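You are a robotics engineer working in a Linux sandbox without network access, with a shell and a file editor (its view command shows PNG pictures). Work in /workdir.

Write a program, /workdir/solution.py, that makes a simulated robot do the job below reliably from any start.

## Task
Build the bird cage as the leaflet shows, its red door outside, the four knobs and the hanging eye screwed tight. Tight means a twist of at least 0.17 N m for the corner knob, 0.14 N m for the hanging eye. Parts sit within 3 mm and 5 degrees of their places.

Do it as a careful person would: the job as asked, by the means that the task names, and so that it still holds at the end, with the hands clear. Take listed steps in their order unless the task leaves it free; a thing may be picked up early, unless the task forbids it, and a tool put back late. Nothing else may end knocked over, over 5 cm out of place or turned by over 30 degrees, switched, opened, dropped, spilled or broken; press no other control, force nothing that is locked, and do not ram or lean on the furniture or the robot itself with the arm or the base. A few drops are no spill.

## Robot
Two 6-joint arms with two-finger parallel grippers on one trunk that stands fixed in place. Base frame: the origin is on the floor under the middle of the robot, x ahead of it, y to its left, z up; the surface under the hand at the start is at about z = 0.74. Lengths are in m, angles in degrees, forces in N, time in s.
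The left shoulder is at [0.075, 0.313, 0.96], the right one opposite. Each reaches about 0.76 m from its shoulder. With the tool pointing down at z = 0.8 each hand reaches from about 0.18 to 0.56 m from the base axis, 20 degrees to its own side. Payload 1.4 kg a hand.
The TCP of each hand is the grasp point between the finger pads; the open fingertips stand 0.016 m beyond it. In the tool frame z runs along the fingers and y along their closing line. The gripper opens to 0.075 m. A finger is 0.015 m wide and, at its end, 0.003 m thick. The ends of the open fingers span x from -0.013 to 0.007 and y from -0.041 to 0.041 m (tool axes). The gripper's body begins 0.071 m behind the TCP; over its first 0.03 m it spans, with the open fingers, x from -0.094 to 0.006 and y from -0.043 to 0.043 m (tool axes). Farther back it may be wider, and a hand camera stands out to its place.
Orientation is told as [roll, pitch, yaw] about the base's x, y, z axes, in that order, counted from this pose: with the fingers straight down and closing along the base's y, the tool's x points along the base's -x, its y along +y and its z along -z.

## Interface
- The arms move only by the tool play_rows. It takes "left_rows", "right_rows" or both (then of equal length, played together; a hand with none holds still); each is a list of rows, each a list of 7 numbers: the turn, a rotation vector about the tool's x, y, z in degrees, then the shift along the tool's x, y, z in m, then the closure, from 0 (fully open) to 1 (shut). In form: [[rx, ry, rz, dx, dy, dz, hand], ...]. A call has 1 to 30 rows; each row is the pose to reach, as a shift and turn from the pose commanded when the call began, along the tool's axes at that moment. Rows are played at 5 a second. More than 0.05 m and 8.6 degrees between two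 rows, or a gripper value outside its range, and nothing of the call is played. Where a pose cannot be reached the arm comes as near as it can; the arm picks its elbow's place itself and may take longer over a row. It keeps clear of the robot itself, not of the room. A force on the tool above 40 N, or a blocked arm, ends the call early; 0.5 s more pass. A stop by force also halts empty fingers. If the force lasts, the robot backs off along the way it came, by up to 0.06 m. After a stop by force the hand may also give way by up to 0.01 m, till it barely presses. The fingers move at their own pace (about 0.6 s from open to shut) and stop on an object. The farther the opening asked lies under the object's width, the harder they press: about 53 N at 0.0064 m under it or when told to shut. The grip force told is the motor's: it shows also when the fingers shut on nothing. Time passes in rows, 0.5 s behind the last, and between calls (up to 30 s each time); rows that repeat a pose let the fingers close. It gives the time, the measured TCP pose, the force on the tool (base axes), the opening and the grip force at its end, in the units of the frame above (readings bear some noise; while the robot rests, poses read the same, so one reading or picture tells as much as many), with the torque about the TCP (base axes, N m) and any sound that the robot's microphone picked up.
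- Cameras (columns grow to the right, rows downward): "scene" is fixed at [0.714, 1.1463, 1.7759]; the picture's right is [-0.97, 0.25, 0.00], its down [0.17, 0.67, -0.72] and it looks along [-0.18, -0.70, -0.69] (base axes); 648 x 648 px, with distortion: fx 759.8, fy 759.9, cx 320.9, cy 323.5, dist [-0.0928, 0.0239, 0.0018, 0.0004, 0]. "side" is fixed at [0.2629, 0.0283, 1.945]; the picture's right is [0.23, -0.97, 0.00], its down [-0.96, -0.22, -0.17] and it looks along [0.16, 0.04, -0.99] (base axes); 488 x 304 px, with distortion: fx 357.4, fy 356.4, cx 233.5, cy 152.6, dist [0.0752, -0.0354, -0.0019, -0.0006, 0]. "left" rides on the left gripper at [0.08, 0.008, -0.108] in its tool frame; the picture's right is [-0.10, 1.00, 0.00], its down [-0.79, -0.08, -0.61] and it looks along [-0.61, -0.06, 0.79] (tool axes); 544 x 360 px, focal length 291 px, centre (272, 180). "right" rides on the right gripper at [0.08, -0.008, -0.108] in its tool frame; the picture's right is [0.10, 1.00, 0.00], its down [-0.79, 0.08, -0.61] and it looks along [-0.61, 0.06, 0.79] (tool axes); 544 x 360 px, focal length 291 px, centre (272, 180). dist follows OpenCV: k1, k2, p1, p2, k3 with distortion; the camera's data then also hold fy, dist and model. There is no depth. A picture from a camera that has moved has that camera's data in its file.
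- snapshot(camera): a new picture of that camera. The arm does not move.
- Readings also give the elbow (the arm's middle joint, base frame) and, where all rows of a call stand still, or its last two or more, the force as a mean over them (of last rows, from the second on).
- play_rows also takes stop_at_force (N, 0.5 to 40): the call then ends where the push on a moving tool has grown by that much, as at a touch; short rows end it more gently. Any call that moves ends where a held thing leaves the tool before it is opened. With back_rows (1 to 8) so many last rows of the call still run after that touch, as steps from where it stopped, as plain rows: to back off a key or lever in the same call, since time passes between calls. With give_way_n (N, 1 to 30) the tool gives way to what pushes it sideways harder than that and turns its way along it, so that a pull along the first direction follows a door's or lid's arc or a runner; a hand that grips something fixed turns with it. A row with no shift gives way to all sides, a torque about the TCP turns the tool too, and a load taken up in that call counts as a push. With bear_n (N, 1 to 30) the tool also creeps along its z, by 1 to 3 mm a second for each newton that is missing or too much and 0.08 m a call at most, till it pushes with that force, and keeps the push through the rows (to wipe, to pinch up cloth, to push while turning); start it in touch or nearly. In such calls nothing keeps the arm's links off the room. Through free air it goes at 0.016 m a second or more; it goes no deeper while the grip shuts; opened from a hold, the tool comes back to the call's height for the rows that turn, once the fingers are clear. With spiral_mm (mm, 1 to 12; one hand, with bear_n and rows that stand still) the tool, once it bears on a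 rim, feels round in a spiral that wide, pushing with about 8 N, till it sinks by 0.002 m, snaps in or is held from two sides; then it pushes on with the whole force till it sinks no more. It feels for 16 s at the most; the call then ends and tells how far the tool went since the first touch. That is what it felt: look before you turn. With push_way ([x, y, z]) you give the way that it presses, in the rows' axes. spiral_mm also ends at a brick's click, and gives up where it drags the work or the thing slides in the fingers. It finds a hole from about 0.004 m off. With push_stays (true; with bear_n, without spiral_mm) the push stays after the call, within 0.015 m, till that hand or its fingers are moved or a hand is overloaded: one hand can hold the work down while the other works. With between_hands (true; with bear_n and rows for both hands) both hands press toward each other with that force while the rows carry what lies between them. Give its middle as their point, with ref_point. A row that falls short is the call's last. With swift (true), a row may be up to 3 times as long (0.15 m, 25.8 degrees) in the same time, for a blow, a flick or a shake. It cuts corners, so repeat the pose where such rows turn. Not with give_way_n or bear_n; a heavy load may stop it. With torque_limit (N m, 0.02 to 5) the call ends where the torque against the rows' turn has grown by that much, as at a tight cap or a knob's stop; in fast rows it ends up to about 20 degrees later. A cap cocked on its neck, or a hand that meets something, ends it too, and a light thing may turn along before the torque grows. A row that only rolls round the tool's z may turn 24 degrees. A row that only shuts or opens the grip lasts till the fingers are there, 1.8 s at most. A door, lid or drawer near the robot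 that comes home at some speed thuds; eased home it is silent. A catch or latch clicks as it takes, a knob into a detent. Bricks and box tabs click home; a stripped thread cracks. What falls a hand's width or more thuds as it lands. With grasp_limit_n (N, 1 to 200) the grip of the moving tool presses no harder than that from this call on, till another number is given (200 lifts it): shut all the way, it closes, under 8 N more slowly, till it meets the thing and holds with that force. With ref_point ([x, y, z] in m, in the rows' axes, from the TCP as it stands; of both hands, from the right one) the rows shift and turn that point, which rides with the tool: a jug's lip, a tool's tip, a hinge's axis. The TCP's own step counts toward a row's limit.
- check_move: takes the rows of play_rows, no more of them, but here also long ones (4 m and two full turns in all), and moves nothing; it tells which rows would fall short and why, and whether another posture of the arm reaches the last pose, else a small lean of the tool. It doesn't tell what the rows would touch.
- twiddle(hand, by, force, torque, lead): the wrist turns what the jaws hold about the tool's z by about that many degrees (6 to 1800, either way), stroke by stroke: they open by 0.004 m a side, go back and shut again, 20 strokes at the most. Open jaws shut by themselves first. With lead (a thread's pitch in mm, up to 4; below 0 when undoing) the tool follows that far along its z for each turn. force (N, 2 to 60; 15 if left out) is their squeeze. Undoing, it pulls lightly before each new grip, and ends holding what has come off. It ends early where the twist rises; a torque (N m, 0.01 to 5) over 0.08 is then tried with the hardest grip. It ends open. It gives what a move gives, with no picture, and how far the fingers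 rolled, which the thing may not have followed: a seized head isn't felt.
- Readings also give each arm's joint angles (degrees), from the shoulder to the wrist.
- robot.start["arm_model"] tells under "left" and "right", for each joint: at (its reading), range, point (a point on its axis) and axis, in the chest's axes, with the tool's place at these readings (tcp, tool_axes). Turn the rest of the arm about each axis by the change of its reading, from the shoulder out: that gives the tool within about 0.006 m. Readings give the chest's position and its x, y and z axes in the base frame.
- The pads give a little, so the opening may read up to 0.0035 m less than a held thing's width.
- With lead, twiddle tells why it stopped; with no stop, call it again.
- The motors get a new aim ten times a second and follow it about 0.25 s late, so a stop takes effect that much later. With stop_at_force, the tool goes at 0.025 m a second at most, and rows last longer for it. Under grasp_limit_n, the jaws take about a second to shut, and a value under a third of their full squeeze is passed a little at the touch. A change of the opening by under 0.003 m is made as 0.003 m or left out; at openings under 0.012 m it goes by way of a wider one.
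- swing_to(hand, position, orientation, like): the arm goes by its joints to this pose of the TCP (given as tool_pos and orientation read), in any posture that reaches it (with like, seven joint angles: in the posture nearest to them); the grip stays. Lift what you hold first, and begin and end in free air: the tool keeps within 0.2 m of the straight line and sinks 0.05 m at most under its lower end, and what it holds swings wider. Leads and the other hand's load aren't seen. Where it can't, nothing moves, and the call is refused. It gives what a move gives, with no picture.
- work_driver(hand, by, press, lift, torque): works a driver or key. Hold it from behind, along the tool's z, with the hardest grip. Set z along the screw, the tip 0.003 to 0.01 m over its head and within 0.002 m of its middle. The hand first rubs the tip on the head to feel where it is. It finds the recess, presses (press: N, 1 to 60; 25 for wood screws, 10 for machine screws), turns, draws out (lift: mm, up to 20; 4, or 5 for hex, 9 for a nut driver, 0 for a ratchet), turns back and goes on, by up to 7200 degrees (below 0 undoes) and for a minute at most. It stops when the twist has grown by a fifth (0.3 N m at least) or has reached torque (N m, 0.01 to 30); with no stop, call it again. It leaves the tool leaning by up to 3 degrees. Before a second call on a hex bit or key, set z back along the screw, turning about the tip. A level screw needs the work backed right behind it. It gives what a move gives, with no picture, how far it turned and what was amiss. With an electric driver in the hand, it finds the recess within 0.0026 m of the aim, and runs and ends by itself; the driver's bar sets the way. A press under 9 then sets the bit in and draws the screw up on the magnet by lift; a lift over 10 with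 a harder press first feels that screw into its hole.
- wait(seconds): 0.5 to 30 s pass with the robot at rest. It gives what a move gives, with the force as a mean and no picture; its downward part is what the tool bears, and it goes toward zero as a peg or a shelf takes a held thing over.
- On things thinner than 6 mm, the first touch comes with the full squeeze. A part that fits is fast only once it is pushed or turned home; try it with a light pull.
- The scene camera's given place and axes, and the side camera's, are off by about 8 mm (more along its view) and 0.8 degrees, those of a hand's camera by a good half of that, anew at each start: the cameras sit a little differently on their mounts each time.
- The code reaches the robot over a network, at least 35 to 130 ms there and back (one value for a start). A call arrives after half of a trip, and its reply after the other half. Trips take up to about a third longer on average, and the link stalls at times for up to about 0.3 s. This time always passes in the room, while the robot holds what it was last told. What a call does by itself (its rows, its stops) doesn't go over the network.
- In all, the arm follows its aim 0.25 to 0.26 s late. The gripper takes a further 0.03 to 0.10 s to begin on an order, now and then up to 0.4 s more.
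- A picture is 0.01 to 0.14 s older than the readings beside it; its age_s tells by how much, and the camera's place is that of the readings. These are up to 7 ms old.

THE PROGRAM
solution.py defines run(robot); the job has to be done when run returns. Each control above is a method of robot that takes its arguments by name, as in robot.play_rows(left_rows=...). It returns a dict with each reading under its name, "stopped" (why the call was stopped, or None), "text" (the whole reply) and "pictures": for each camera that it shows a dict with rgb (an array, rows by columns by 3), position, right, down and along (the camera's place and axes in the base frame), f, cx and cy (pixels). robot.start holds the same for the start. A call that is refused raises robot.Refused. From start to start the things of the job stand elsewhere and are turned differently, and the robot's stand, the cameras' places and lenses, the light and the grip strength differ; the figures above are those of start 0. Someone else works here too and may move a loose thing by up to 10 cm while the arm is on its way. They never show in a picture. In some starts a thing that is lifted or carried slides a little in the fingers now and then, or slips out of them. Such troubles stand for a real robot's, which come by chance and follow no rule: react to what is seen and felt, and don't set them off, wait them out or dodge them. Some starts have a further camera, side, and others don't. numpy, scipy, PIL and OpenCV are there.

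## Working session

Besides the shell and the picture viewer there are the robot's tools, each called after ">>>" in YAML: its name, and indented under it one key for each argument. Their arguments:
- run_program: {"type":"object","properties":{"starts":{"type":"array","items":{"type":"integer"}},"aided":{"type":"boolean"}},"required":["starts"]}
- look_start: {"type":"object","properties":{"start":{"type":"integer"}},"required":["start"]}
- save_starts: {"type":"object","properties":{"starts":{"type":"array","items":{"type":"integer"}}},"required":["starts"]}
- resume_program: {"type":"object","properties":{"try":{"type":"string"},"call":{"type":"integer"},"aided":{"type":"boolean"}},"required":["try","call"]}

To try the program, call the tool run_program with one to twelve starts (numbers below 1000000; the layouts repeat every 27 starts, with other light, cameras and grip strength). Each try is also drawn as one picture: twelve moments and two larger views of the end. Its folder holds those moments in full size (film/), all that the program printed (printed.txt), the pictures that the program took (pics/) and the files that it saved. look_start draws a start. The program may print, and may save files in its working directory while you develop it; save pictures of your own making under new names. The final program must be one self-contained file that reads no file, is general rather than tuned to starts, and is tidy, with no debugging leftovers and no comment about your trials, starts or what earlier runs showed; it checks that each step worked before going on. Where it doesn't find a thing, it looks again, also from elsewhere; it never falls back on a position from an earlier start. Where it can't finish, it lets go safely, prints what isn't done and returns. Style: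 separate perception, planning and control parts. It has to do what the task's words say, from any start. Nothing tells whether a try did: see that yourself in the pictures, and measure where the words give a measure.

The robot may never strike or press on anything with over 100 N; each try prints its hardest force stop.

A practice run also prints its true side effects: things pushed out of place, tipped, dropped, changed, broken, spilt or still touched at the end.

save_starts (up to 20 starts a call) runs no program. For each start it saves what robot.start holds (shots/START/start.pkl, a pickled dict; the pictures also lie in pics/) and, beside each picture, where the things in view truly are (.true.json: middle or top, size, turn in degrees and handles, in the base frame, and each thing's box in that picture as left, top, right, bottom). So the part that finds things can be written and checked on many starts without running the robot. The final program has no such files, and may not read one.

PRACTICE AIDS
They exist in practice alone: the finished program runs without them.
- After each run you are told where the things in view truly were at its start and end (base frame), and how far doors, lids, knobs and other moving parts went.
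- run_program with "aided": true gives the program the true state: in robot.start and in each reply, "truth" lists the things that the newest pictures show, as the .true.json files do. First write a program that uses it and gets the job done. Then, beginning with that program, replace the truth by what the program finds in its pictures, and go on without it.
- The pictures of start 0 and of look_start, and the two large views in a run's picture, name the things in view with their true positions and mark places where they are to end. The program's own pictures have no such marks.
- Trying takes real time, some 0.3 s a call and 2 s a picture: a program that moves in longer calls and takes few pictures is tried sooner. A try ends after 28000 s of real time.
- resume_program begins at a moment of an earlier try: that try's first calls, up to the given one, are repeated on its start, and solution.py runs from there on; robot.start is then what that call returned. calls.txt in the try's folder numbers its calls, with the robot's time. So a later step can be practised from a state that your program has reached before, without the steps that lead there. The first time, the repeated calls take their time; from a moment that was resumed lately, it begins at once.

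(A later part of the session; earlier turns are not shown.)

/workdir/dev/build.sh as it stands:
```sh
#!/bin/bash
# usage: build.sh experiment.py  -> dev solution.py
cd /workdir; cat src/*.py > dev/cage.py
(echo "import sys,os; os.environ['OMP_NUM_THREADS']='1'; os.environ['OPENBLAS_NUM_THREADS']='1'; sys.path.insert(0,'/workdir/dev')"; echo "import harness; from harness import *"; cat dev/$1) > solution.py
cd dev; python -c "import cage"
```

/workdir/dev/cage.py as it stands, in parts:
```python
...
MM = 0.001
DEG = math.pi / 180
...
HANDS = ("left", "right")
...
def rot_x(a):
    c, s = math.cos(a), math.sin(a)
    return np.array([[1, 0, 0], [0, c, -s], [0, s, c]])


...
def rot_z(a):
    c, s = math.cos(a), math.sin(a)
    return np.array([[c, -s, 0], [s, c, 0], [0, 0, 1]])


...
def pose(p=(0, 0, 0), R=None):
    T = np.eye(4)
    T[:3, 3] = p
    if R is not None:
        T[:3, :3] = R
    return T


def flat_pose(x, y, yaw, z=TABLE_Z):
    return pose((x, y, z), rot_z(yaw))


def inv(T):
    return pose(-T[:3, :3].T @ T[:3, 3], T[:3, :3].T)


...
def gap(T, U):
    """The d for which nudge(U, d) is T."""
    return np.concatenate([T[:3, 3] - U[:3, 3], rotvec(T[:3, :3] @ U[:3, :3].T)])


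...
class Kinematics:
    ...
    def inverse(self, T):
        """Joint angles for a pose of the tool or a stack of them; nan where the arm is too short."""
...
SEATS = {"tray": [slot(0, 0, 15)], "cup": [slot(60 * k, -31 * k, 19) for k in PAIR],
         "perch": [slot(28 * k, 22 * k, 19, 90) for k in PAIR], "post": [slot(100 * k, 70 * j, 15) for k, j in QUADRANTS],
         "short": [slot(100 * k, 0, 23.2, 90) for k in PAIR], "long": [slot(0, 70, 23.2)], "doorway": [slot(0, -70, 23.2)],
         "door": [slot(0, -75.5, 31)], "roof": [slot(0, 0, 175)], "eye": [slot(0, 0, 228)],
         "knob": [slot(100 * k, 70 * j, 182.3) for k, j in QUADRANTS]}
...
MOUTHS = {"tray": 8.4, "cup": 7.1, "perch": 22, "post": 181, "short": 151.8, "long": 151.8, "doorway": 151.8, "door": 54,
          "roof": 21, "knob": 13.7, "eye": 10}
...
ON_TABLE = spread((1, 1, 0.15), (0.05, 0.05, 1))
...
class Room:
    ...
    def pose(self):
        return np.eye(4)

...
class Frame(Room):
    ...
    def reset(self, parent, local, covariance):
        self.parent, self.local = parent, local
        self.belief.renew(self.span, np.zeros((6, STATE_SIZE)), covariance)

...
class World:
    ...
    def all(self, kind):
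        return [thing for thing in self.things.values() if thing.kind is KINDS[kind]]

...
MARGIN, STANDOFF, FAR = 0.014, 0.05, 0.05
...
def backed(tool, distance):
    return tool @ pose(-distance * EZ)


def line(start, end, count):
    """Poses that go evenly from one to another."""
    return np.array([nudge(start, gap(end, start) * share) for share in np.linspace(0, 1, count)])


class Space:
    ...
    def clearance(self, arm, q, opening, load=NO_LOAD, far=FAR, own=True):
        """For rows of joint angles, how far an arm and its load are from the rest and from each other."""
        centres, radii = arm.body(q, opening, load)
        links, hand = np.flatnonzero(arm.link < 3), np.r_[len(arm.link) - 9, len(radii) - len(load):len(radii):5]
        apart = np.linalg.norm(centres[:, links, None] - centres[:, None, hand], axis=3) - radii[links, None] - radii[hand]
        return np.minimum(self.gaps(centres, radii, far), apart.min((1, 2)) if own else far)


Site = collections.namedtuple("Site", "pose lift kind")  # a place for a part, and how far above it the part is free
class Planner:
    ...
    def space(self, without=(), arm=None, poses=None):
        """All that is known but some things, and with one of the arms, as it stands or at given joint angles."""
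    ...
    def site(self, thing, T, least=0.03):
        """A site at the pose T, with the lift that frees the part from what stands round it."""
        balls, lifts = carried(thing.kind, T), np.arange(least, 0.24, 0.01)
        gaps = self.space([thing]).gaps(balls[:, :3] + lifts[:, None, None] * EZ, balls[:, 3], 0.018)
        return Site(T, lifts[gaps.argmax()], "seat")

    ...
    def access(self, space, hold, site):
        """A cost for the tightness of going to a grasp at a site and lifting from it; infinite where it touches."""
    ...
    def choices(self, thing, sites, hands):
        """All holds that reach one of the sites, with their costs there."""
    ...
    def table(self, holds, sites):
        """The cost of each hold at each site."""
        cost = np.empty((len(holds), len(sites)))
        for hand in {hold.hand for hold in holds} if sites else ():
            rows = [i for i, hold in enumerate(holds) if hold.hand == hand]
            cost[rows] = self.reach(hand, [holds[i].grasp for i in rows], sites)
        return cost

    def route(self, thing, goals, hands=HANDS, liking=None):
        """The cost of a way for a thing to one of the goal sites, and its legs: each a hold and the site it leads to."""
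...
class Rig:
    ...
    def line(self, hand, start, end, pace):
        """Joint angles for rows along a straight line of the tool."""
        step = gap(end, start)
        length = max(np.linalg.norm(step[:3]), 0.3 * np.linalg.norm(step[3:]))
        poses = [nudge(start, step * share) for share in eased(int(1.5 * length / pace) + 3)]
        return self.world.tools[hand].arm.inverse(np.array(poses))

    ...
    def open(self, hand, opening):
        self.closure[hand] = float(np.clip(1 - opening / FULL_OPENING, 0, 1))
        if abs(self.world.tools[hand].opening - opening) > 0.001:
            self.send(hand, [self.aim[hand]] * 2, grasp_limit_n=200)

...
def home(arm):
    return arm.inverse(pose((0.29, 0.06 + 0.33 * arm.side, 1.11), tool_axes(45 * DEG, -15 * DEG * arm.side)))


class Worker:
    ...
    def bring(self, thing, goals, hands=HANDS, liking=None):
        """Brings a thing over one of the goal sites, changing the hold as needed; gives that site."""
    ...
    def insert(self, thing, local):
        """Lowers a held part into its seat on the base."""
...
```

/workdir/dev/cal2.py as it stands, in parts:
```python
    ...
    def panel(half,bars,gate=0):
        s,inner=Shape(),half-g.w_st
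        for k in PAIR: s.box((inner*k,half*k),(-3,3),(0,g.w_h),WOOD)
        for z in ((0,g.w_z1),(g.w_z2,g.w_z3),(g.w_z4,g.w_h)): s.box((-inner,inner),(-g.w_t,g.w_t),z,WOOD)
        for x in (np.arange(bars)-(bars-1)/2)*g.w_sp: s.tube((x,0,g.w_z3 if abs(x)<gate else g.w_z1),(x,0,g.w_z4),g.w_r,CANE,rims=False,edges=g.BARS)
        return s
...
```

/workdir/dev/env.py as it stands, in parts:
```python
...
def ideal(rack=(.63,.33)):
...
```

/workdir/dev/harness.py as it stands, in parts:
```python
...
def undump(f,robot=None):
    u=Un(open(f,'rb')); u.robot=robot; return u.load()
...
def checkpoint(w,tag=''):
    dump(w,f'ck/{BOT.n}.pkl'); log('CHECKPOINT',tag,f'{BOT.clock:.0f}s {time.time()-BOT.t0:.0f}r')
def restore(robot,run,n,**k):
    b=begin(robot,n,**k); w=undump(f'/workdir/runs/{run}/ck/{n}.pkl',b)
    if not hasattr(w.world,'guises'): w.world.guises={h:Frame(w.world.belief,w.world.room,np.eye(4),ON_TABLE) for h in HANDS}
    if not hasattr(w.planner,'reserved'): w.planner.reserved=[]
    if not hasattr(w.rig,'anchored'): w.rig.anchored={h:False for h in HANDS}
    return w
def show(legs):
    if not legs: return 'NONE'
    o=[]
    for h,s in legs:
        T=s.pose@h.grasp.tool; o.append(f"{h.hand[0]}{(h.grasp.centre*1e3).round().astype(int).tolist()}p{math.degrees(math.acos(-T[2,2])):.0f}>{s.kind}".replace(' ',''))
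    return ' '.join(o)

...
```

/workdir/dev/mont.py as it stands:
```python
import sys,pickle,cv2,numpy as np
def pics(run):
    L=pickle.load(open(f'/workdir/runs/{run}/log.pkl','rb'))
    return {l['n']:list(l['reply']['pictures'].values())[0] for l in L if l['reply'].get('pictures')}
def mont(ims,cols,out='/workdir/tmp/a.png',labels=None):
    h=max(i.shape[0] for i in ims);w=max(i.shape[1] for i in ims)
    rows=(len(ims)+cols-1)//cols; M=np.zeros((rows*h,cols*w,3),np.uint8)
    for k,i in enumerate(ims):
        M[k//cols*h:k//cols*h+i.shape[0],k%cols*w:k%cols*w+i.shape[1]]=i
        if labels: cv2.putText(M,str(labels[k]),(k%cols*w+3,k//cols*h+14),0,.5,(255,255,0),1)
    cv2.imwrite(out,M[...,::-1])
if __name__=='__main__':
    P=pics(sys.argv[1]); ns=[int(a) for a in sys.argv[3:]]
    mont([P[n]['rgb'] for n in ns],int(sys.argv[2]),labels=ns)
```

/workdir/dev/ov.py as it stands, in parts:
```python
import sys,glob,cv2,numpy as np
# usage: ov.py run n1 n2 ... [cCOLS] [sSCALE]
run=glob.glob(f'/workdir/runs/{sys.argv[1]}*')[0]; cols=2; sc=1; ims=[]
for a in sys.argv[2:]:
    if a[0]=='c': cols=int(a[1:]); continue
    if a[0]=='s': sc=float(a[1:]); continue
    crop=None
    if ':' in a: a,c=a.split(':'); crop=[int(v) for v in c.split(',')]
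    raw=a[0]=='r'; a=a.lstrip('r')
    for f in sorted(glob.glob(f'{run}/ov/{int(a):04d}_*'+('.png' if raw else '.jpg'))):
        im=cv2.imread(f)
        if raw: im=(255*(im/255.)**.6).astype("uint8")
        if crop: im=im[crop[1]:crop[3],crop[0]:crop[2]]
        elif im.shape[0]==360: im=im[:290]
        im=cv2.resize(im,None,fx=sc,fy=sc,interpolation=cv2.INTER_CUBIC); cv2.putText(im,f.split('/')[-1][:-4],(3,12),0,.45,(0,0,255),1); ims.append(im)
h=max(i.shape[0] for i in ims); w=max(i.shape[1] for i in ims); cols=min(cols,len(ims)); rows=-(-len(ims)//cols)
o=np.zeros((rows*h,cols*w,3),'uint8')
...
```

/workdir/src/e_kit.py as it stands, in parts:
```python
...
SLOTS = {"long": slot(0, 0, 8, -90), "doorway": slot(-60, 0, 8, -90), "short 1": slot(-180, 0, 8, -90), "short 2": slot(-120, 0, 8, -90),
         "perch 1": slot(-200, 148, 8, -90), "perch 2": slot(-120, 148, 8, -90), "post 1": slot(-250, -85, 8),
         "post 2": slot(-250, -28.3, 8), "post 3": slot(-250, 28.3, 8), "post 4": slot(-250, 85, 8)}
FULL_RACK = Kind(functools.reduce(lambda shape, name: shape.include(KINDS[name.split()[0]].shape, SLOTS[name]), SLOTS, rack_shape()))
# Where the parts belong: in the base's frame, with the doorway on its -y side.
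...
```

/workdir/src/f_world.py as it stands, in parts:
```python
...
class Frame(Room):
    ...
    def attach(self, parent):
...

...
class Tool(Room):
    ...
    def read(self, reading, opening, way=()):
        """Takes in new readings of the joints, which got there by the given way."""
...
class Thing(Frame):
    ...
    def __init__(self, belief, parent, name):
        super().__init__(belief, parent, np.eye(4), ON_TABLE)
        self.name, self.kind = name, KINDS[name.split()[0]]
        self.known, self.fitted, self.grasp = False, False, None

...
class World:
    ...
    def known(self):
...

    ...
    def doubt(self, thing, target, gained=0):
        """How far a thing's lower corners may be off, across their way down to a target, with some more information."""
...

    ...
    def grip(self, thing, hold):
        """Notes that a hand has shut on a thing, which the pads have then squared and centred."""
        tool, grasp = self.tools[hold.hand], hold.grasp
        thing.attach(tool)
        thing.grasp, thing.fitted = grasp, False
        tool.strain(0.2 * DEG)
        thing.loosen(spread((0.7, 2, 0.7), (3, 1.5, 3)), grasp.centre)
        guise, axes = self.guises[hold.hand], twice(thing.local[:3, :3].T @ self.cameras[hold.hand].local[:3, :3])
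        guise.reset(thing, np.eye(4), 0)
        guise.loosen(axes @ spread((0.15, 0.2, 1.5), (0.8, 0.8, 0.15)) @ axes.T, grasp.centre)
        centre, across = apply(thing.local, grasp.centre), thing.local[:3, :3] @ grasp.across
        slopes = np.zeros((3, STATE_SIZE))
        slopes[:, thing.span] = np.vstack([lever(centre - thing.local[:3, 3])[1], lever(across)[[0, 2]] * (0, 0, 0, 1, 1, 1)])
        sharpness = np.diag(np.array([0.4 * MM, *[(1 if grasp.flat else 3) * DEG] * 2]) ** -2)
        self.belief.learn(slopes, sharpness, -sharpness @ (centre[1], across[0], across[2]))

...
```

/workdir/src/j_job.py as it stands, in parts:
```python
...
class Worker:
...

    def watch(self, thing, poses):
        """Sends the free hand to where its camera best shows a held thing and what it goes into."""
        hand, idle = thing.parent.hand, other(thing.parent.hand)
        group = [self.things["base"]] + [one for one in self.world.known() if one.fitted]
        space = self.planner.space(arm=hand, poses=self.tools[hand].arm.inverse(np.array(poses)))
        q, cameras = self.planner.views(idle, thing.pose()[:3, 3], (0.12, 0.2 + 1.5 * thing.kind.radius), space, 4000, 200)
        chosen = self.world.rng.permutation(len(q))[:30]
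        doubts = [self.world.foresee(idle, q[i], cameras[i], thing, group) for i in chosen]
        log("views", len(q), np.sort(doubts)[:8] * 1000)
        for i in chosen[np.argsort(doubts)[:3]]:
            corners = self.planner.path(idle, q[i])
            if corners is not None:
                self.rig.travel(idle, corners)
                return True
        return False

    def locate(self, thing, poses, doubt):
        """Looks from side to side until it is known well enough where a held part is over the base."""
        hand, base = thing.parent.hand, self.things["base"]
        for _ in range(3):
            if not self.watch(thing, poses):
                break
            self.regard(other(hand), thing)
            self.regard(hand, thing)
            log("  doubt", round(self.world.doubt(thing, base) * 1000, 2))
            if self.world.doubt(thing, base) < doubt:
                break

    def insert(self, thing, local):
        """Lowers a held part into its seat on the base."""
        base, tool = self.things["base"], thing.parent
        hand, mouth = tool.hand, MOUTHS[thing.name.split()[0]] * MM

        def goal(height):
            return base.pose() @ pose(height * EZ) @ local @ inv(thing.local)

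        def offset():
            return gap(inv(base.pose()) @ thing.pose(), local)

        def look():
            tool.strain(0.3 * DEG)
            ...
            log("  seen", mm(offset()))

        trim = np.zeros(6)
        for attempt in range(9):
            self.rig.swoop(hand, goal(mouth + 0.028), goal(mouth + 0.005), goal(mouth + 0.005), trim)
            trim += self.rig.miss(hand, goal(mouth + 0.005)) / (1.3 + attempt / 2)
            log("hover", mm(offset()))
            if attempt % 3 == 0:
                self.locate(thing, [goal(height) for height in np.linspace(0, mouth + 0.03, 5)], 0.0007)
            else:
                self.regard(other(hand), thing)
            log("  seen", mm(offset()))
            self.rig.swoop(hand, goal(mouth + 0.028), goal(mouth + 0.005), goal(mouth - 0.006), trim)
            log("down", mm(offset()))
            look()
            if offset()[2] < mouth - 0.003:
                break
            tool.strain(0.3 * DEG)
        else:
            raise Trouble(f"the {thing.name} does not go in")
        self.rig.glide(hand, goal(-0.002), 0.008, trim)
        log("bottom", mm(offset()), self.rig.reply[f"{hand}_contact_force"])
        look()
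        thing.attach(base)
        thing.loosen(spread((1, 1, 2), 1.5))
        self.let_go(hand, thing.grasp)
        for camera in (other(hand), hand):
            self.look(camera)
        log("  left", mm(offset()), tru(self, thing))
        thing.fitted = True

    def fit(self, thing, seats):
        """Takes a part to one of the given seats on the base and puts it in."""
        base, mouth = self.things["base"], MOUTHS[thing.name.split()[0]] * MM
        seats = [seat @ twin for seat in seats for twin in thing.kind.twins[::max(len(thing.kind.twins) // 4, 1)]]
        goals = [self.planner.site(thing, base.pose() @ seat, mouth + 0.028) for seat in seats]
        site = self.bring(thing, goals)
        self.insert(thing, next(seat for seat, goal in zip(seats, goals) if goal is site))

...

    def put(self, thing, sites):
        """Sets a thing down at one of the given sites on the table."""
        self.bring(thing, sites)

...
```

```bash
cd /workdir; sed -n 1,57p src/c_arm.py; sed -n 118,138p src/c_arm.py
```

```text
# ---------------------------------------------------------------------------- geometry: the arms

LIMITS = np.array([[-148, 173], [-88, 118], [2, 175], [-88, 88], [2, 178], [-118, 118]]) * DEG
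UPPER_ARM, FOREARM, WRIST_LINK = 0.264, np.array([-0.06, 0, 0.245]), 0.0741
WRIST_TO_TCP = np.array([0.044, 0, 0.1663])
TOOL_DOWN = np.diag([-1.0, 1.0, -1.0])
FULL_OPENING = 0.075
# A finger's profile in mm: z, x of the straight edge, x of the flared edge, thickness, pad's setback.
FINGER = np.array([
    (13.8, 6.6, -5.4, 2.5, 0.2), (10.8, 6.5, -7.7, 3.3, 0.15), (5.8, 6.4, -12.4, 4.2, 0.15), (-2.2, 6.4, -19.8, 5.65, 0.35),
    (-12.2, 6.5, -28.2, 7.4, 0.9), (-22.2, 6.7, -37.1, 11.4, 1.5), (-32.2, 6.7, -44.8, 15.55, 1.8),
    (-44.2, 6.8, -53.5, 20.6, 1.9), (-56.0, 6.8, -88.0, 24.0, 1.9)])
# The links' masses: link, centre of mass, kg.
MASSES = ((1, (0, 0, 0.13), 0.6), (2, (-0.05, 0, 0.12), 0.6), (3, (0, 0, 0.04), 0.35), (5, (0, 0, 0), 0.35),
          (6, (-0.04, 0, -0.11), 0.7))


def tool_axes(pitch, yaw, roll=0.0):
    """The tool leaning by pitch from straight down toward the heading yaw, rolled about its fingers."""
    return rot_z(yaw) @ rot_y(-pitch) @ TOOL_DOWN @ rot_z(roll)


def turns(axis, angles):
    """Rotation matrices about a coordinate axis, one for each angle."""
    R, i, j = np.zeros((len(angles), 3, 3)), (axis + 1) % 3, (axis + 2) % 3
    R[:, axis, axis], R[:, i, i], R[:, j, j] = 1, np.cos(angles), np.cos(angles)
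    R[:, j, i], R[:, i, j] = np.sin(angles), -np.sin(angles)
    return R


def chain(a, b, radius, count):
    return [(*p, radius) for p in np.linspace(a, b, count)]


class Kinematics:
    """One arm's joints, and its links as balls."""

    def __init__(self, hand):
        self.side = 1 if hand == "left" else -1
        self.foot = pose((0.06, 0.3 * self.side, 0.96))
        self.mount = pose((0.0797, 0.0077 * self.side, -0.1085), Rotation.from_matrix([
            (-0.0975 * self.side, -0.787, -0.6092), (0.9952, -0.077 * self.side, -0.0597 * self.side),
            (0, -0.6121, 0.7907)]).as_matrix())
        body = [(x, y, -84, 20) for x in (-77, -44, -11) for y in (-27, 0, 27)] + [(-44, 0, z, 31) for z in (-118, -145, -172)]
        body += [(-82, 0, -110, 16), (88, 8 * self.side, -118, 19)] + chain((-8, 0, -121), (70, 7 * self.side, -119), 7, 8)
        links = [(1, chain((0, 0, 60), (0, 0, 264), 47, 5)), (2, chain((-45, 0, 30), (-60, 0, 215), 38, 6)),
                 (3, [(0, -12, 0, 36), (0, 12, 0, 36), (-52, 0, 30, 26), (-60, 0, 72, 36)]), (6, body)]
        self.link = np.concatenate([np.full(len(balls), link) for link, balls in links])
        self.balls = np.vstack([balls for _, balls in links]) * MM
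        finger = []
        for z in (12.8, 9.5, 5.8, 1.5, -4, -11, -20, -31, -44, -57):
            front, back, thick = (np.interp(-z, -FINGER[:, 0], FINGER[:, k]) for k in (1, 2, 3))
            count = int((front - back) / max(thick, 5)) + 1
            finger += chain((front - thick / 2, thick / 2, z), (back + thick / 2, thick / 2, z), thick / 2, count)
        self.finger = np.array(finger + [(-6, 12, -72, 13), (-44, 12, -72, 13), (-80, 12, -72, 13)]) * MM

    def fingers(self, opening):
        one = self.finger + (0, opening / 2, 0, 0)
        return np.vstack([one, one * (1, -1, 1, 1)])

    def body(self, q, opening, extra=np.zeros((0, 4))):
        """The centres and radii of the balls of the links, the fingers and extra balls on the tool."""
        R, p = self.frames(q)
        balls = np.vstack([self.balls, self.fingers(opening), extra])
        link = np.concatenate([self.link, np.full(len(balls) - len(self.link), 6)])
        centres = np.empty((len(R), len(balls), 3))
        for k in (1, 2, 3, 6):
            centres[:, link == k] = balls[link == k, :3] @ R[:, k].transpose(0, 2, 1) + p[:, k, None]
        return centres, balls[:, 3]


def joint_room(q):
    """How far joint angles are from their stops and from a stretched elbow or wrist; negative when out of reach."""
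    room = np.minimum(q - LIMITS[:, 0], LIMITS[:, 1] - q).min(-1)
    straight = np.minimum(q[..., 2] - 22 * DEG, 75 * DEG - np.abs(q[..., 4] - math.pi / 2)) / 2
    return np.nan_to_num(np.minimum(room, straight), nan=-1.0)
```

```bash
cd /workdir; cat > dev/t.py <<'E'
from env import *
w=undump('/workdir/runs/020_start12/ck/347.pkl'); T=w.things; P=w.planner; base=T['base']; rack=T['rack']
def goals(t,seats,extra=.028):
    return [P.site(t,base.pose()@s@tw,MOUTHS[t.name.split()[0]]*MM+extra) for s in seats for tw in t.kind.twins]
def go(n,g):
    t0=time.time(); c,legs=P.route(T[n],g); print(n,round(c,1),show(legs),[round(s.lift,3) for _,s in legs or []],round(time.time()-t0,1),'s',flush=True)
    if legs: T[n].reset(w.world.room,legs[-1][1].pose,ON_TABLE); h=legs[-1][0]; print('   grasp in part: z',h.grasp.tool[:3,2],'x',h.grasp.tool[:3,0],'p',h.grasp.tool[:3,3]*1e3)
go('short 1',goals(T['short 1'],SEATS['short'][1:]))
go('short 2',goals(T['short 2'],SEATS['short'][:1]))
D=T['doorway']
park=[Site(rack.pose()@pose((-.15,0,.051),rot_z(a*DEG)@rot_x(-90*DEG))@pose((0,0,-.072)),.03,'table') for a in (90,-90)]
go('doorway',park)
go('long',goals(T['long'],SEATS['long']))
go('doorway',goals(D,SEATS['doorway']))
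go('door',goals(T['door'],SEATS['door'],.02))
go('roof',goals(T['roof'],SEATS['roof'],.02))
E
cd dev; python t.py
```

```text
short 1 0.8 l[-17,0,144]p45>seat [np.float64(0.2)] 0.3 s
   grasp in part: z [-0.71 -0.   -0.71] x [ 0.71  0.   -0.71] p [-17.   0. 144.]
short 2 7.1 l[17,0,144]p50>air r[-17,0,144]p60>seat [0.0, np.float64(0.2)] 1.4 s
   grasp in part: z [ 0.87  0.   -0.5 ] x [-0.5   0.   -0.87] p [-25.66   0.   149.  ]
doorway 13.8 l[0,0,104]p94>air r[54,0,144]p98>air l[0,0,104]p30>table [0.0, 0.0, 0.03] 2.1 s
   grasp in part: z [0.   0.87 0.5 ] x [ 0.    0.5  -0.87] p [ -0.    -4.33 101.5 ]
long 2.7 l[0,0,104]p60>seat [np.float64(0.2)] 0.4 s
   grasp in part: z [ 0.    0.87 -0.5 ] x [-0.   -0.5  -0.87] p [ -0.    -8.66 109.  ]
doorway 7.7 l[0,0,104]p98>air r[0,0,144]p60>seat [0.0, np.float64(0.2)] 1.4 s
   grasp in part: z [-0.87 -0.   -0.5 ] x [ 0.5   0.   -0.87] p [  4.33   0.   146.5 ]
door 11.4 l[0,0,56]p24>table r[0,0,33]p44>air l[0,-14,59]p45>seat [0.04, 0.0, np.float64(0.174)] 1.7 s
   grasp in part: z [ 0.    0.71 -0.71] x [-0.   -0.71 -0.71] p [ -0.   -21.07  66.07]
roof 1.7 r[0,0,47]p30>seat [np.float64(0.051)] 0.4 s
   grasp in part: z [ 0.5   0.   -0.87] x [-0.87  0.   -0.5 ] p [-5.    0.   55.66]
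```

```bash
cd /workdir; cat > dev/x6.py <<'E'
def run(robot):
    w=restore(robot,'020_start12',347,states=True)
    try:
        T=w.things; base=T['base']; t=T['short 1']
        for p in w.world.all('post'): log(p.name,mm(gap(p.local,np.eye(4))))
        seats=[SEATS['short'][1]@tw for tw in t.kind.twins]
        goals=[w.planner.site(t,base.pose()@s,.18) for s in seats]
        site=w.bring(t,goals); checkpoint(w,'over'); local=next(s for s,g in zip(seats,goals) if g is site)
        w.insert(t,local); checkpoint(w,'short 1')
    except Exception: log(traceback.format_exc())
E
dev/build.sh x6.py
```

```text
(no output)
```

>>> resume_program:
  try: "020_start12"
  call: 347
  aided: true

```text
start 12: the program ran to its end; ended at 751 s after 29 calls; force stops 0; side effects: none; picture: runs/023_start12/film.png
truly, at the start (base frame, m): cage base middle [0.512, 0.052, 0.838], turned 167.0 degrees; cage floor insert middle [0.317, -0.303, 0.753], turned -80.0 degrees; short cage panel middle [0.4, 0.33, 0.823], turned -90.0 degrees; short cage panel middle [0.46, 0.33, 0.823], turned -90.0 degrees; doorway cage panel middle [0.515, 0.33, 0.823], turned -90.0 degrees; long cage panel middle [0.58, 0.33, 0.823], turned -90.0 degrees; cage door middle [0.378, 0.211, 0.75], turned 161.0 degrees; corner post middle [0.33, 0.415, 0.828], turned -90.0 degrees; corner post middle [0.33, 0.358, 0.828], turned -90.0 degrees; corner post middle [0.33, 0.301, 0.828], turned -90.0 degrees; corner post middle [0.33, 0.244, 0.828], turned -90.0 degrees; perch middle [0.38, 0.478, 0.787], turned -90.0 degrees; seed cup middle [0.497, -0.413, 0.755], turned 175.0 degrees; perch middle [0.46, 0.478, 0.787], turned -90.0 degrees; seed cup middle [0.443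, -0.418, 0.755], turned -24.0 degrees; cage roof middle [0.542, -0.224, 0.771], turned -76.0 degrees
truly, at the end (base frame, m): cage base middle [0.384, 0.018, 0.838], turned 176.0 degrees; cage floor insert middle [0.383, 0.018, 0.768], turned -4.0 degrees; short cage panel middle [0.284, 0.025, 0.838], turned 86.0 degrees; short cage panel middle [0.46, 0.33, 0.823], turned -90.0 degrees; doorway cage panel middle [0.515, 0.33, 0.823], turned -90.0 degrees; long cage panel middle [0.58, 0.33, 0.823], turned -90.0 degrees; cage door middle [0.378, 0.211, 0.75], turned 161.0 degrees; corner post middle [0.289, 0.095, 0.835], turned -96.0 degrees; corner post middle [0.279, -0.045, 0.835], turned 176.0 degrees; corner post middle [0.489, 0.08, 0.835], turned -94.0 degrees; corner post middle [0.479, -0.059, 0.835], turned -97.0 degrees; perch middle [0.413, 0.038, 0.798], turned 86.0 degrees; seed cup middle [0.441, -0.017, 0.774], turned -157.0 degrees; perch middle [0.354, -0.002, 0.798], turned 86.0 degrees; seed cup middle [0.326, 0.053, 0.774], turned 65.0 degrees; cage roof middle [0.542, -0.224, 0.771], turned -76.0 degrees
```

```bash
cd /workdir; dev/L 023 130 | head -90
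```

```text
[347] post 1 [-100.6 70.4 15.6 | 0.0 -0.2 178.3]
[347] post 2 [-100.5 -69.8 15.3 | 0.1 0.0 -178.0]
[347] post 3 [100.5 69.8 15.1 | -0.2 -0.1 91.9]
[347] post 4 [100.3 -70.7 15.3 | 0.3 -0.1 -179.6]
[347] route short 1 0.8 l[-17,0,144]p45>seat
[354] at [-0.5 0.5 0.5 | 0.0 -0.1 0.3] -1.0
[356] hold 0.57 [-0.1 -0.5 -0.1 | 0.3 0.0 -0.1]
[361] hold 0.69 [-1.3 0.1 1.2 | 0.0 -0.7 0.0]
[361] CHECKPOINT over 722s 19r
[362] hover [1.6 -0.8 154.8 | -0.1 -0.2 -0.1]
[362] views 49 [0.52 0.6  0.63 0.63 0.64 0.64 0.64 0.64]
[365]     right 0.43 ERR [-0.1 -0.6 -0.4] tilt e0.6 t1 yaw e-0.2 t0 true [101.3  -0.9 254. ]
[366]     left 0.72 ERR [-0.  -0.5 -0.1] tilt e0.6 t1 yaw e-0.2 t0 true [101.3  -0.9 254. ]
[366]   doubt 0.51
[366]   seen [1.1 -2.2 155.0 | -0.6 0.2 -0.2]
[367] down [0.8 -0.9 146.3 | -0.4 -0.2 0.3]
[368]     right 0.44 ERR [-0.6 -0.5 -0.2] tilt e0.4 t1 yaw e0.2 t0 true [101.2   0.1 245. ]
[369]     left 0.74 ERR [-0.5 -0.4  0.1] tilt e0.4 t1 yaw e0.1 t0 true [101.2   0.1 245. ]
[369]   seen [1.1 -0.8 146.2 | -0.4 -0.2 0.1]
[370] bottom [-0.6 -0.1 -0.1 | -0.3 0.0 0.4] [0.0, 0.3, 1.5]
[371]     right 0.39 ERR [-0.4 -0.6 -0.6] tilt e0.2 t0 yaw e0.8 t0 true [100.2   1.   99. ]
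[372]     left -1 ERR [-0.6 -0.6 -0.5] tilt e0.1 t0 yaw e0.6 t0 true [100.2   1.   99. ]
[372]   seen [-0.6 0.4 -0.4 | -0.0 0.1 0.6]
[376]   left [-0.5 0.5 -0.8 | 0.4 0.1 0.4] ERR [-0.6 -0.1  0.1] tilt e0.5 t0 yaw e0.4 t0 true [100.2  -0.   98. ]
[376] CHECKPOINT short 1 750s 42r
```

```bash
cd /workdir/dev; python ov.py 023 s1.2 c2 r356 r365 r368 r369
```

```text
(no output)
```

View /workdir/tmp/a.png

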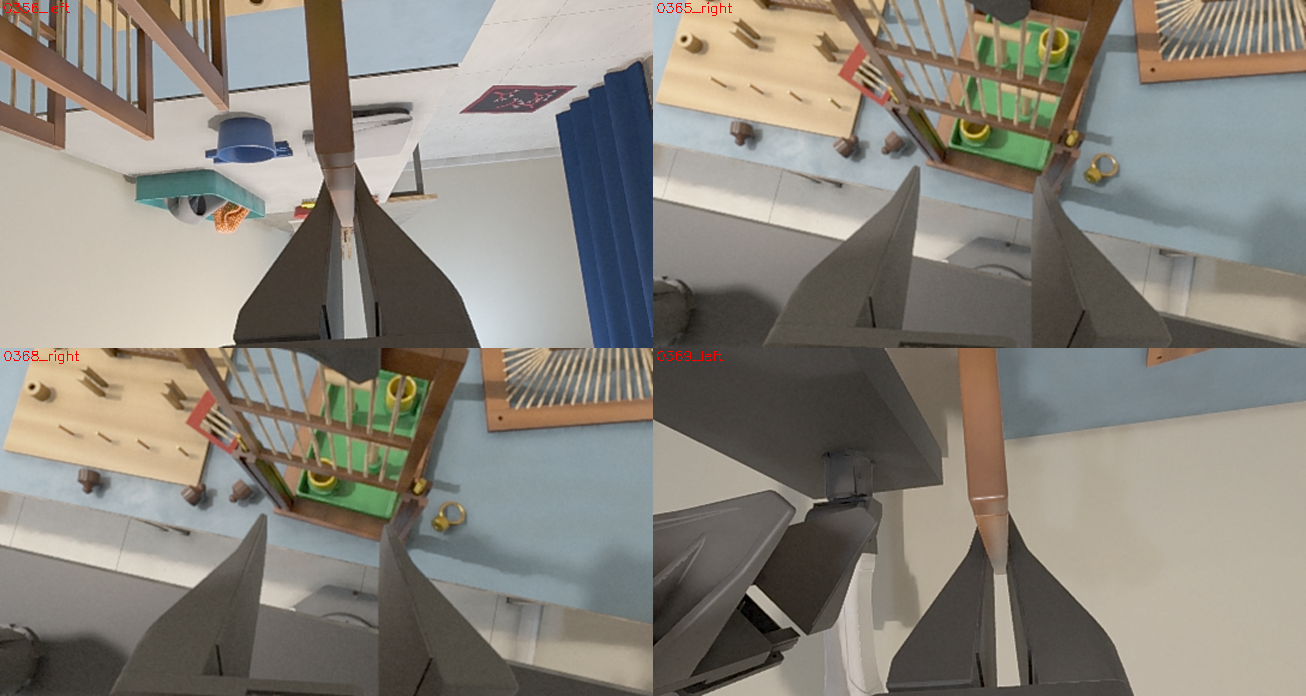

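```bash
cd /workdir; python - <<'E'
p='src/j_job.py'; s=open(p).read()
s=s.replace('''    def watch(self, thing, poses):''','''    def watch(self, thing, target, poses):''')
s=s.replace('''group = [self.things["base"]] + [one for one in self.world.known() if one.fitted]''','''group = [target] + [one for one in self.world.known() if one.parent is target]''')
s=s.replace('''    def locate(self, thing, poses, doubt):
        """Looks from side to side until it is known well enough where a held part is over the base."""
        hand, base = thing.parent.hand, self.things["base"]
        for _ in range(3):
            if not self.watch(thing, poses):''','''    def locate(self, thing, target, poses, doubt):
        """Looks from side to side until it is known well enough where a held part is over its target."""
        hand = thing.parent.hand
        for _ in range(3):
            if not self.watch(thing, target, poses):''')
s=s.replace("self.world.doubt(thing, base)","self.world.doubt(thing, target)")
a=s.index("    def insert(self"); b=s.index("    def put(self")
t=s[a:b]
t=t.replace('''    def insert(self, thing, local):
        """Lowers a held part into its seat on the base."""
        base, tool = self.things["base"], thing.parent
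        hand, mouth = tool.hand, MOUTHS[thing.name.split()[0]] * MM
''','''    def insert(self, thing, target, local, mouth):
        """Lowers a held part into its seat on a target, which it first meets at the height mouth."""
        tool, hand = thing.parent, thing.parent.hand
''').replace("return base.pose() @ pose(height","return target.pose() @ pose(height").replace("gap(inv(base.pose()) @","gap(inv(target.pose()) @").replace("self.locate(thing, [","self.locate(thing, target, [").replace("thing.attach(base)","thing.attach(target)").replace("        thing.fitted = True\n","")
c=t.index("    def fit(self")
t=t[:c]+'''    def fit(self, thing, target, seats, mouth):
        """Takes a part to one of the given seats on a target and puts it in."""
        seats = [seat @ twin for seat in seats for twin in thing.kind.twins[::max(len(thing.kind.twins) // 4, 1)]]
        goals = [self.planner.site(thing, target.pose() @ seat, mouth + 0.028) for seat in seats]
        site = self.bring(thing, goals)
        checkpoint(self, "over")
        self.insert(thing, target, next(seat for seat, goal in zip(seats, goals) if goal is site), mouth)

    def build_in(self, thing):
        """Fits a part to the farthest of the seats for its kind that are still empty."""
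        base, kind = self.things["base"], thing.name.split()[0]
        taken = [one.local[:2, 3] for one in self.world.all(kind) if one.parent is base]
        seats = [seat for seat in SEATS[kind] if all(np.linalg.norm(seat[:2, 3] - place) > 0.02 for place in taken)]
        seats.sort(key=lambda seat: -np.linalg.norm((base.pose() @ seat)[:2, 3] - (0.06, 0.3)))
        self.fit(thing, base, seats if kind == "short" else seats[:1], MOUTHS[kind] * MM)

    def park(self, thing):
        """Stands the doorway in a short panel's slot, where it no longer hides the long panel."""
        self.fit(thing, self.things["rack"], [SLOTS["short 1"]], HOLDER_HEIGHT)

'''
s=s[:a]+t+s[b:]
open(p,'w').write(s)
p='src/f_world.py'; s=open(p).read()
s=s.replace("self.known, self.fitted, self.grasp = False, False, None","self.known, self.grasp = False, None").replace("thing.grasp, thing.fitted = grasp, False","thing.grasp = grasp")
open(p,'w').write(s)
p='src/e_kit.py'; s=open(p).read()
s=s.replace("FULL_RACK = ","HOLDER_HEIGHT = 0.04\nFULL_RACK = ").replace("23.2","23").replace("151.8","152")
open(p,'w').write(s)
E
grep -n fitted src/*.py
cat > dev/x6.py <<'E'
def run(robot):
    w=restore(robot,'023_start12',376,states=True); T=w.things
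    try:
        for f,n in ((w.build_in,'short 2'),(w.park,'doorway'),(w.build_in,'long'),(w.build_in,'doorway')):
            f(T[n]); checkpoint(w,n)
    except Exception: log(traceback.format_exc())
E
dev/build.sh x6.py
```

```text
src/g_find.py:123:            supports, fitted = zip(*(chart.support(kind, T, self.rng) for chart in charts))
src/g_find.py:124:            U = fitted[np.argmax(supports)]
src/g_find.py:158:        thing.known, thing.fitted = True, False
```

>>> resume_program:
  try: "023_start12"
  call: 376
  aided: true

```text
start 12: the program ran to its end; ended at 864 s after 64 calls; force stops 0; side effects: none; picture: runs/024_start12/film.png
truly, at the start (base frame, m): cage base middle [0.512, 0.052, 0.838], turned 167.0 degrees; cage floor insert middle [0.317, -0.303, 0.753], turned -80.0 degrees; short cage panel middle [0.4, 0.33, 0.823], turned -90.0 degrees; short cage panel middle [0.46, 0.33, 0.823], turned -90.0 degrees; doorway cage panel middle [0.515, 0.33, 0.823], turned -90.0 degrees; long cage panel middle [0.58, 0.33, 0.823], turned -90.0 degrees; cage door middle [0.378, 0.211, 0.75], turned 161.0 degrees; corner post middle [0.33, 0.415, 0.828], turned -90.0 degrees; corner post middle [0.33, 0.358, 0.828], turned -90.0 degrees; corner post middle [0.33, 0.301, 0.828], turned -90.0 degrees; corner post middle [0.33, 0.244, 0.828], turned -90.0 degrees; perch middle [0.38, 0.478, 0.787], turned -90.0 degrees; seed cup middle [0.497, -0.413, 0.755], turned 175.0 degrees; perch middle [0.46, 0.478, 0.787], turned -90.0 degrees; seed cup middle [0.443, -0.418, 0.755], turned -24.0 degrees; cage roof middle [0.542, -0.224, 0.771], turned -76.0 degrees
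truly, at the end (base frame, m): cage base middle [0.384, 0.018, 0.838], turned 176.0 degrees; cage floor insert middle [0.383, 0.018, 0.768], turned -4.0 degrees; short cage panel middle [0.284, 0.025, 0.838], turned 86.0 degrees; short cage panel middle [0.483, 0.012, 0.838], turned 86.0 degrees; doorway cage panel middle [0.391, 0.33, 0.823], turned -90.0 degrees; long cage panel middle [0.58, 0.33, 0.823], turned -90.0 degrees; cage door middle [0.378, 0.211, 0.75], turned 161.0 degrees; corner post middle [0.289, 0.095, 0.835], turned -96.0 degrees; corner post middle [0.279, -0.045, 0.835], turned 176.0 degrees; corner post middle [0.488, 0.081, 0.835], turned -95.0 degrees; corner post middle [0.478, -0.058, 0.835], turned -94.0 degrees; perch middle [0.413, 0.038, 0.798], turned 86.0 degrees; seed cup middle [0.441, -0.017, 0.774], turned -157.0 degrees; perch middle [0.354, -0.002, 0.798], turned 86.0 degrees; seed cup middle [0.326, 0.053, 0.774], turned 65.0 degrees; cage roof middle [0.542, -0.224, 0.771], turned -76.0 degrees
```

```bash
cd /workdir; dev/L 024 130 | head -150
```

```text
[376] route short 2 6.9 l[17,0,144]p41>air r[-17,0,144]p60>seat
[382] at [0.4 -0.7 0.1 | 0.1 -0.2 -0.1] -1.0
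[384] hold 0.74 [0.4 -0.0 0.2 | 0.0 0.1 -0.1]
[387] hold 0.53 [-0.1 -0.0 0.0 | 0.0 -0.0 0.0]
[395] at [0.3 0.0 0.8 | -0.3 -0.2 -0.1] -1.0
[400] hold 0.63 [-1.3 1.8 1.1 | -0.8 -0.7 0.1]
[400] CHECKPOINT over 800s 31r
[401] hover [2.5 1.8 151.4 | 0.4 -0.9 -0.1]
[401] views 69 [0.52 0.53 0.54 0.54 0.55 0.55 0.55 0.56]
[404]     left 0.59 ERR [-0.9  0.  -0.4] tilt e1.4 t2 yaw e-0.4 t-1 true [-98.4   2.1 250. ]
[405]     right 0.62 ERR [-0.6 -0.  -0.2] tilt e1.4 t2 yaw e-0.4 t-1 true [-98.4   2.1 250. ]
[405]   doubt 0.47
[405]   seen [1.5 3.9 151.1 | 1.4 -0.4 -0.4]
[406] down [0.9 -0.4 145.1 | 0.1 -0.0 0.1]
[407]     left 0.63 ERR [-1.  -0.2  0.1] tilt e0.3 t0 yaw e-0.1 t0 true [-99.2   0.1 243. ]
[408]     right 0.63 ERR [-0.5 -0.3  0.6] tilt e0.3 t0 yaw e-0.0 t0 true [-99.2   0.1 243. ]
[408]   seen [0.1 0.2 144.9 | 0.3 0.1 -0.0]
[409] bottom [0.6 -1.1 -0.2 | -0.1 0.2 0.0] [-3.7, -1.1, -0.9]
[410]     left 0.62 ERR [-1.2 -0.2 -1. ] tilt e0.3 t0 yaw e0.1 t0 true [-98.2  -0.9  99. ]
[411]     right -1 ERR [-0.9 -0.3 -0.2] tilt e0.3 t0 yaw e0.2 t0 true [-98.2  -0.9  99. ]
[411]   seen [0.6 -1.3 0.1 | -0.1 0.3 0.2]
[415]   left [0.3 -1.3 -1.1 | -0.2 0.1 0.1] ERR [-0.4 -0.1 -0.4] tilt e0.2 t0 yaw e0.1 t0 true [-99.2  -0.9  98. ]
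[415] CHECKPOINT short 2 827s 54r
[415] route doorway 2.2 l[-54,0,144]p30>seat
[421] at [1.3 0.5 -2.3 | -0.2 -0.2 0.2] -0.7
[423] hold 0.71 [0.1 -0.0 0.2 | -0.0 0.1 0.0]
[425] hold 0.68 [0.2 0.0 0.2 | 0.0 0.1 -0.0]
[425] CHECKPOINT over 842s 63r
[426] hover [-1.7 -1.6 44.4 | -0.5 0.2 0.0]
[426] views 2 [0.87 1.77]
[429]     right 0.3 ERR [-0.5 -1.1  0.2] tilt e0.5 t1 yaw e3.8 t4 true [  12.7 -310.9  127. ]
[430]     left 0.72 ERR [-0.5 -1.1  0.3] tilt e0.5 t1 yaw e3.8 t4 true [  12.7 -310.9  127. ]
[430]   doubt 0.89
[430] views 0 []
[430]   seen [-2.3 -1.6 43.8 | -0.4 0.2 -0.1]
[431] down [-0.3 -0.6 33.9 | -0.0 -0.0 -0.0]
[432]     right 0.25 ERR [-0.4 -1.   0.2] tilt e0.1 t0 yaw e3.9 t4 true [  10.8 -312.   117. ]
[433]     left 0.77 ERR [-0.2 -0.9  0.4] tilt e0.1 t0 yaw e3.9 t4 true [  10.8 -312.   117. ]
[433]   seen [-0.2 -0.1 34.0 | 0.0 -0.1 -0.0]
[434] bottom [0.5 -0.0 -0.2 | 0.1 -0.3 -0.0] [-0.6, 0.5, 3.5]
[435]     right 0.28 ERR [-0.1 -1.1  0.2] tilt e0.1 t0 yaw e3.9 t4 true [  10.8 -312.    83. ]
[436]     left 0.75 ERR [-0.  -1.1  0.3] tilt e0.1 t0 yaw e3.9 t4 true [  10.8 -312.    83. ]
[436]   seen [-0.5 0.3 -0.1 | 0.2 -0.0 0.0]
[440]   left [-0.1 0.1 0.3 | 0.2 -3.3 -0.1] ERR [-0.1 -0.9  0.3] tilt e3.3 t3 yaw e3.8 t4 true [  14.8 -311.7   83. ]
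[440] CHECKPOINT doorway 864s 79r
[440] route long inf NONE
[440] Traceback (most recent call last):
  File "solution.py", line 7, in run
    f(T[n]); checkpoint(w,n)
    ~^^^^^^
  File "/workdir/dev/cage.py", line 2312, in build_in
    self.fit(thing, base, seats if kind == "short" else seats[:1], MOUTHS[kind] * MM)
    ~~~~~~~~^^^^^^^^^^^^^^^^^^^^^^^^^^^^^^^^^^^^^^^^^^^^^^^^^^^^^^^^^^^^^^^^^^^^^^^^^
  File "/workdir/dev/cage.py", line 2302, in fit
    site = self.bring(thing, goals)
  File "/workdir/dev/cage.py", line 2198, in bring
    raise Trouble(f"no way to bring the {thing.name} to its place")
cage.Trouble: no way to bring the long to its place
```

```bash
cd /workdir; sed -i 's/thing.known, thing.fitted = True, False/thing.known = True/' src/g_find.py; cat > dev/t.py <<'E'
from env import *
w=undump('/workdir/runs/024_start12/ck/440.pkl'); T=w.things; P=w.planner; base=T['base']; rack=T['rack']
t=T['long']
for without in ([],[T['doorway']]):
    sp=P.space([t]+without); st=P.site(t,t.pose())
    holds,costs=P.choices(t,[st],HANDS)
    goals=[P.site(t,base.pose()@SEATS['long'][0]@tw,.18) for tw in t.kind.twins]
    tb=P.table(holds,goals)
    for h,c,g in zip(holds,costs,tb):
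        if h.grasp.flat: continue
        tool=st.pose@h.grasp.tool; arm=w.tools[h.hand].arm
        q=arm.inverse(line(tool,backed(tool,STANDOFF),4)); cl=[sp.clearance(arm,qq[None],h.grasp.opening,far=.03)[0]*1e3 for qq in q]
        if min(cl)>-12: print(h.hand,h.grasp.centre[2]*1e3,h.grasp.tool[:3,2],h.grasp.tool[:3,0],round(np.linalg.norm(h.grasp.tool[:3,3]-h.grasp.centre)*1e3),c,g,np.round(cl,1),[round(P.access(sp,h,s),1) for s in goals])
    print()
E
cd dev; python t.py
```

```text
left 104.00000000000001 [ 0.    0.97 -0.26] [-0.   -0.26 -0.97] 0 [2.31] [1.16  inf] [18.9 11.6 -1.5 -6.2] [inf, inf]
left 104.00000000000001 [ 0.    0.97 -0.26] [-0.   -0.26 -0.97] 5 [2.27] [1.22  inf] [17.1  7.3 -4.3 -7.5] [0.7, inf]
left 104.00000000000001 [ 0.    0.97 -0.26] [-0.   -0.26 -0.97] 10 [2.4] [1.28  inf] [15.7  3.3 -6.  -6.8] [0.2, inf]

left 104.00000000000001 [ 0.    0.97 -0.26] [-0.   -0.26 -0.97] 0 [2.31] [1.16  inf] [27.6 30.  29.7 30. ] [inf, inf]
left 104.00000000000001 [ 0.    0.97 -0.26] [-0.   -0.26 -0.97] 5 [2.27] [1.22  inf] [28.7 30.  30.  30. ] [0.7, inf]
left 104.00000000000001 [ 0.    0.97 -0.26] [-0.   -0.26 -0.97] 10 [2.4] [1.28  inf] [30.  29.6 30.  30. ] [0.2, inf]
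left 104.00000000000001 [ 0.    0.87 -0.5 ] [-0.   -0.5  -0.87] 10 [2.28] [0.33  inf] [30. 30. 30. 30.] [0.1, inf]
```

```bash
cd /workdir; cat > dev/t.py <<'E'
from env import *
for rx,ry in ((.58,.33),(.68,.23),(.68,.38),(.63,.43),(.58,.28)):
    w,P=ideal((rx,ry)); T=w.things; rack=T['rack']; base=w.put('base',flat_pose(max(.39,rx-.245),min(.03,ry-.225),math.pi))
    for h,t in w.tools.items(): t.read(home(t.arm),.075)
    w.put('tray',SEATS['tray'][0],base)
    for kind in ('cup','perch','post'):
        for k,s in enumerate(SEATS[kind]): w.put(f'{kind} {k+1}',s,base)
    def goals(t,seats,extra=.028):
        return [P.site(t,base.pose()@s@tw,MOUTHS[t.name.split()[0]]*MM+extra) for s in seats for tw in t.kind.twins]
    def go(n,g):
        t0=time.time(); c,legs=P.route(T[n],g); print('  ',n,round(c,1),show(legs),[k for k,s in enumerate(g) if legs and s is legs[-1][1]],round(time.time()-t0,1),'s',flush=True)
        T[n].reset(w.room,legs[-1][1].pose if legs else g[0].pose,ON_TABLE)
    print(rx,ry)
    go('short 1',goals(T['short 1'],SEATS['short'][1:]))
    go('short 2',goals(T['short 2'],SEATS['short'][:1]))
    D=T['doorway']
    park=[Site(rack.pose()@pose((-.15,0,.051),rot_z(a*DEG)@rot_x(-90*DEG))@pose((0,0,-.074)),.03,'table') for a in (0,180,90,-90)]
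    go('doorway',park)
    go('long',goals(T['long'],SEATS['long']))
    go('doorway',goals(D,SEATS['doorway']))
E
cd dev; python t.py
```

```text
0.58 0.33
   short 1 0.9 l[-17,0,144]p45>seat [1] 0.3 s
   short 2 9.3 l[34,0,144]p50>air r[-17,0,144]p75>seat [1] 1.1 s
   doorway 3.0 l[0,0,104]p15>table [1] 0.4 s
   long 2.6 l[0,0,104]p60>seat [0] 0.3 s
   doorway 3.2 l[0,0,104]p60>seat [0] 0.0 s
0.68 0.23
   short 1 1.5 l[34,0,144]p45>seat [0] 0.0 s
   short 2 inf NONE [] 0.2 s
   doorway 3.6 l[0,0,104]p15>table [0] 0.0 s
   long 3.1 l[0,0,104]p60>seat [0] 0.0 s
   doorway 3.5 l[0,0,104]p45>seat [0] 0.0 s
0.68 0.38
   short 1 1.3 l[-17,0,144]p45>seat [1] 0.0 s
   short 2 inf NONE [] 0.1 s
   doorway 3.6 l[0,0,104]p15>table [1] 0.0 s
   long 3.1 l[0,0,104]p60>seat [0] 0.0 s
   doorway 3.3 l[0,0,104]p45>seat [0] 0.0 s
0.63 0.43
   short 1 0.4 l[0,0,144]p45>seat [1] 0.0 s
   short 2 9.2 l[34,0,144]p49>air r[-17,0,144]p75>seat [1] 1.1 s
   doorway 3.3 l[0,0,104]p15>table [1] 0.0 s
   long 2.9 l[0,0,104]p60>seat [0] 0.0 s
   doorway 2.9 l[0,0,104]p45>seat [0] 0.0 s
0.58 0.28
   short 1 1.0 l[17,0,144]p45>seat [0] 0.0 s
   short 2 9.6 l[-34,0,144]p46>air r[17,0,144]p75>seat [0] 1.1 s
   doorway 3.0 l[0,0,104]p15>table [0] 0.0 s
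   long 2.6 l[0,0,104]p60>seat [0] 0.0 s
   doorway 3.2 l[0,0,104]p60>seat [0] 0.0 s
```

```bash
cd /workdir; cat > dev/t2.py <<'E'
from env import *
rx,ry=.68,.38
w,P=ideal((rx,ry)); T=w.things; rack=T['rack']; base=w.put('base',flat_pose(max(.39,rx-.245),min(.03,ry-.225),math.pi))
for h,t in w.tools.items(): t.read(home(t.arm),.075)
for kind in ('cup','perch','post'):
    for k,s in enumerate(SEATS[kind]): w.put(f'{kind} {k+1}',s,base)
w.put('short 1',SEATS['short'][1],base)
t=T['short 2']; sp=P.space([t]); st=P.site(t,t.pose()); print(st.lift)
holds,costs=P.choices(t,[st],HANDS)
goals=[P.site(t,base.pose()@s@tw,.18) for s in SEATS['short'] for tw in t.kind.twins]
tb=P.table(holds,goals)
for h,c,g in zip(holds,costs,tb):
    if h.grasp.flat and P.access(sp,h,st)>9: continue
    print(h.hand,h.grasp.centre*1e3,h.grasp.tool[:3,2],h.grasp.tool[:3,0],round(np.linalg.norm(h.grasp.tool[:3,3]-h.grasp.centre)*1e3),c,round(P.access(sp,h,st),1),g,[round(P.access(sp,h,s),1) for s in goals])
holds,costs=P.choices(t,goals[:2],HANDS)
print(len(holds),[(h.hand,round(c.min(),1),min(P.access(sp,h,s) for s in goals[:2])) for h,c in zip(holds,costs)][:30])
E
cd dev; python t2.py
```

```text
0.07
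left [  0.   0. 104.] [ 0.    0.97 -0.26] [-0.   -0.26 -0.97] 0 [2.28] 1.3 [0.35  inf 1.38  inf] [inf, inf, inf, inf]
left [  0.   0. 104.] [ 0.    0.97 -0.26] [-0.   -0.26 -0.97] 5 [2.23] 0.7 [0.33  inf 1.48  inf] [inf, inf, inf, inf]
left [  0.   0. 104.] [ 0.    0.97 -0.26] [-0.   -0.26 -0.97] 10 [2.37] 0.3 [0.32  inf  inf  inf] [inf, inf, inf, inf]
left [  0.   0. 104.] [ 0.    0.87 -0.5 ] [-0.   -0.5  -0.87] 10 [2.24] 0.1 [0.22  inf 0.34  inf] [inf, inf, inf, inf]
80 [('left', np.float64(2.9), inf), ('left', np.float64(3.2), inf), ('left', np.float64(2.9), inf), ('left', np.float64(3.2), inf), ('left', np.float64(3.0), inf), ('left', np.float64(3.3), inf), ('left', np.float64(2.9), inf), ('left', np.float64(3.2), inf), ('left', np.float64(2.9), inf), ('left', np.float64(3.2), inf), ('left', np.float64(3.0), inf), ('left', np.float64(3.3), inf), ('left', np.float64(3.1), inf), ('left', np.float64(3.1), inf), ('left', np.float64(3.4), inf), ('left', np.float64(3.4), inf), ('left', np.float64(3.7), inf), ('left', np.float64(3.4), inf), ('left', np.float64(3.4), inf), ('left', np.float64(3.7), inf), ('left', np.float64(2.4), inf), ('left', np.float64(2.4), inf), ('left', np.float64(2.5), inf), ('left', np.float64(2.4), inf), ('left', np.float64(2.4), inf), ('left', np.float64(2.5), inf), ('left', np.float64(2.4), inf), ('left', np.float64(2.4), inf), ('right', np.float64(1.9), inf), ('right', np.float64(2.2), inf)]
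```

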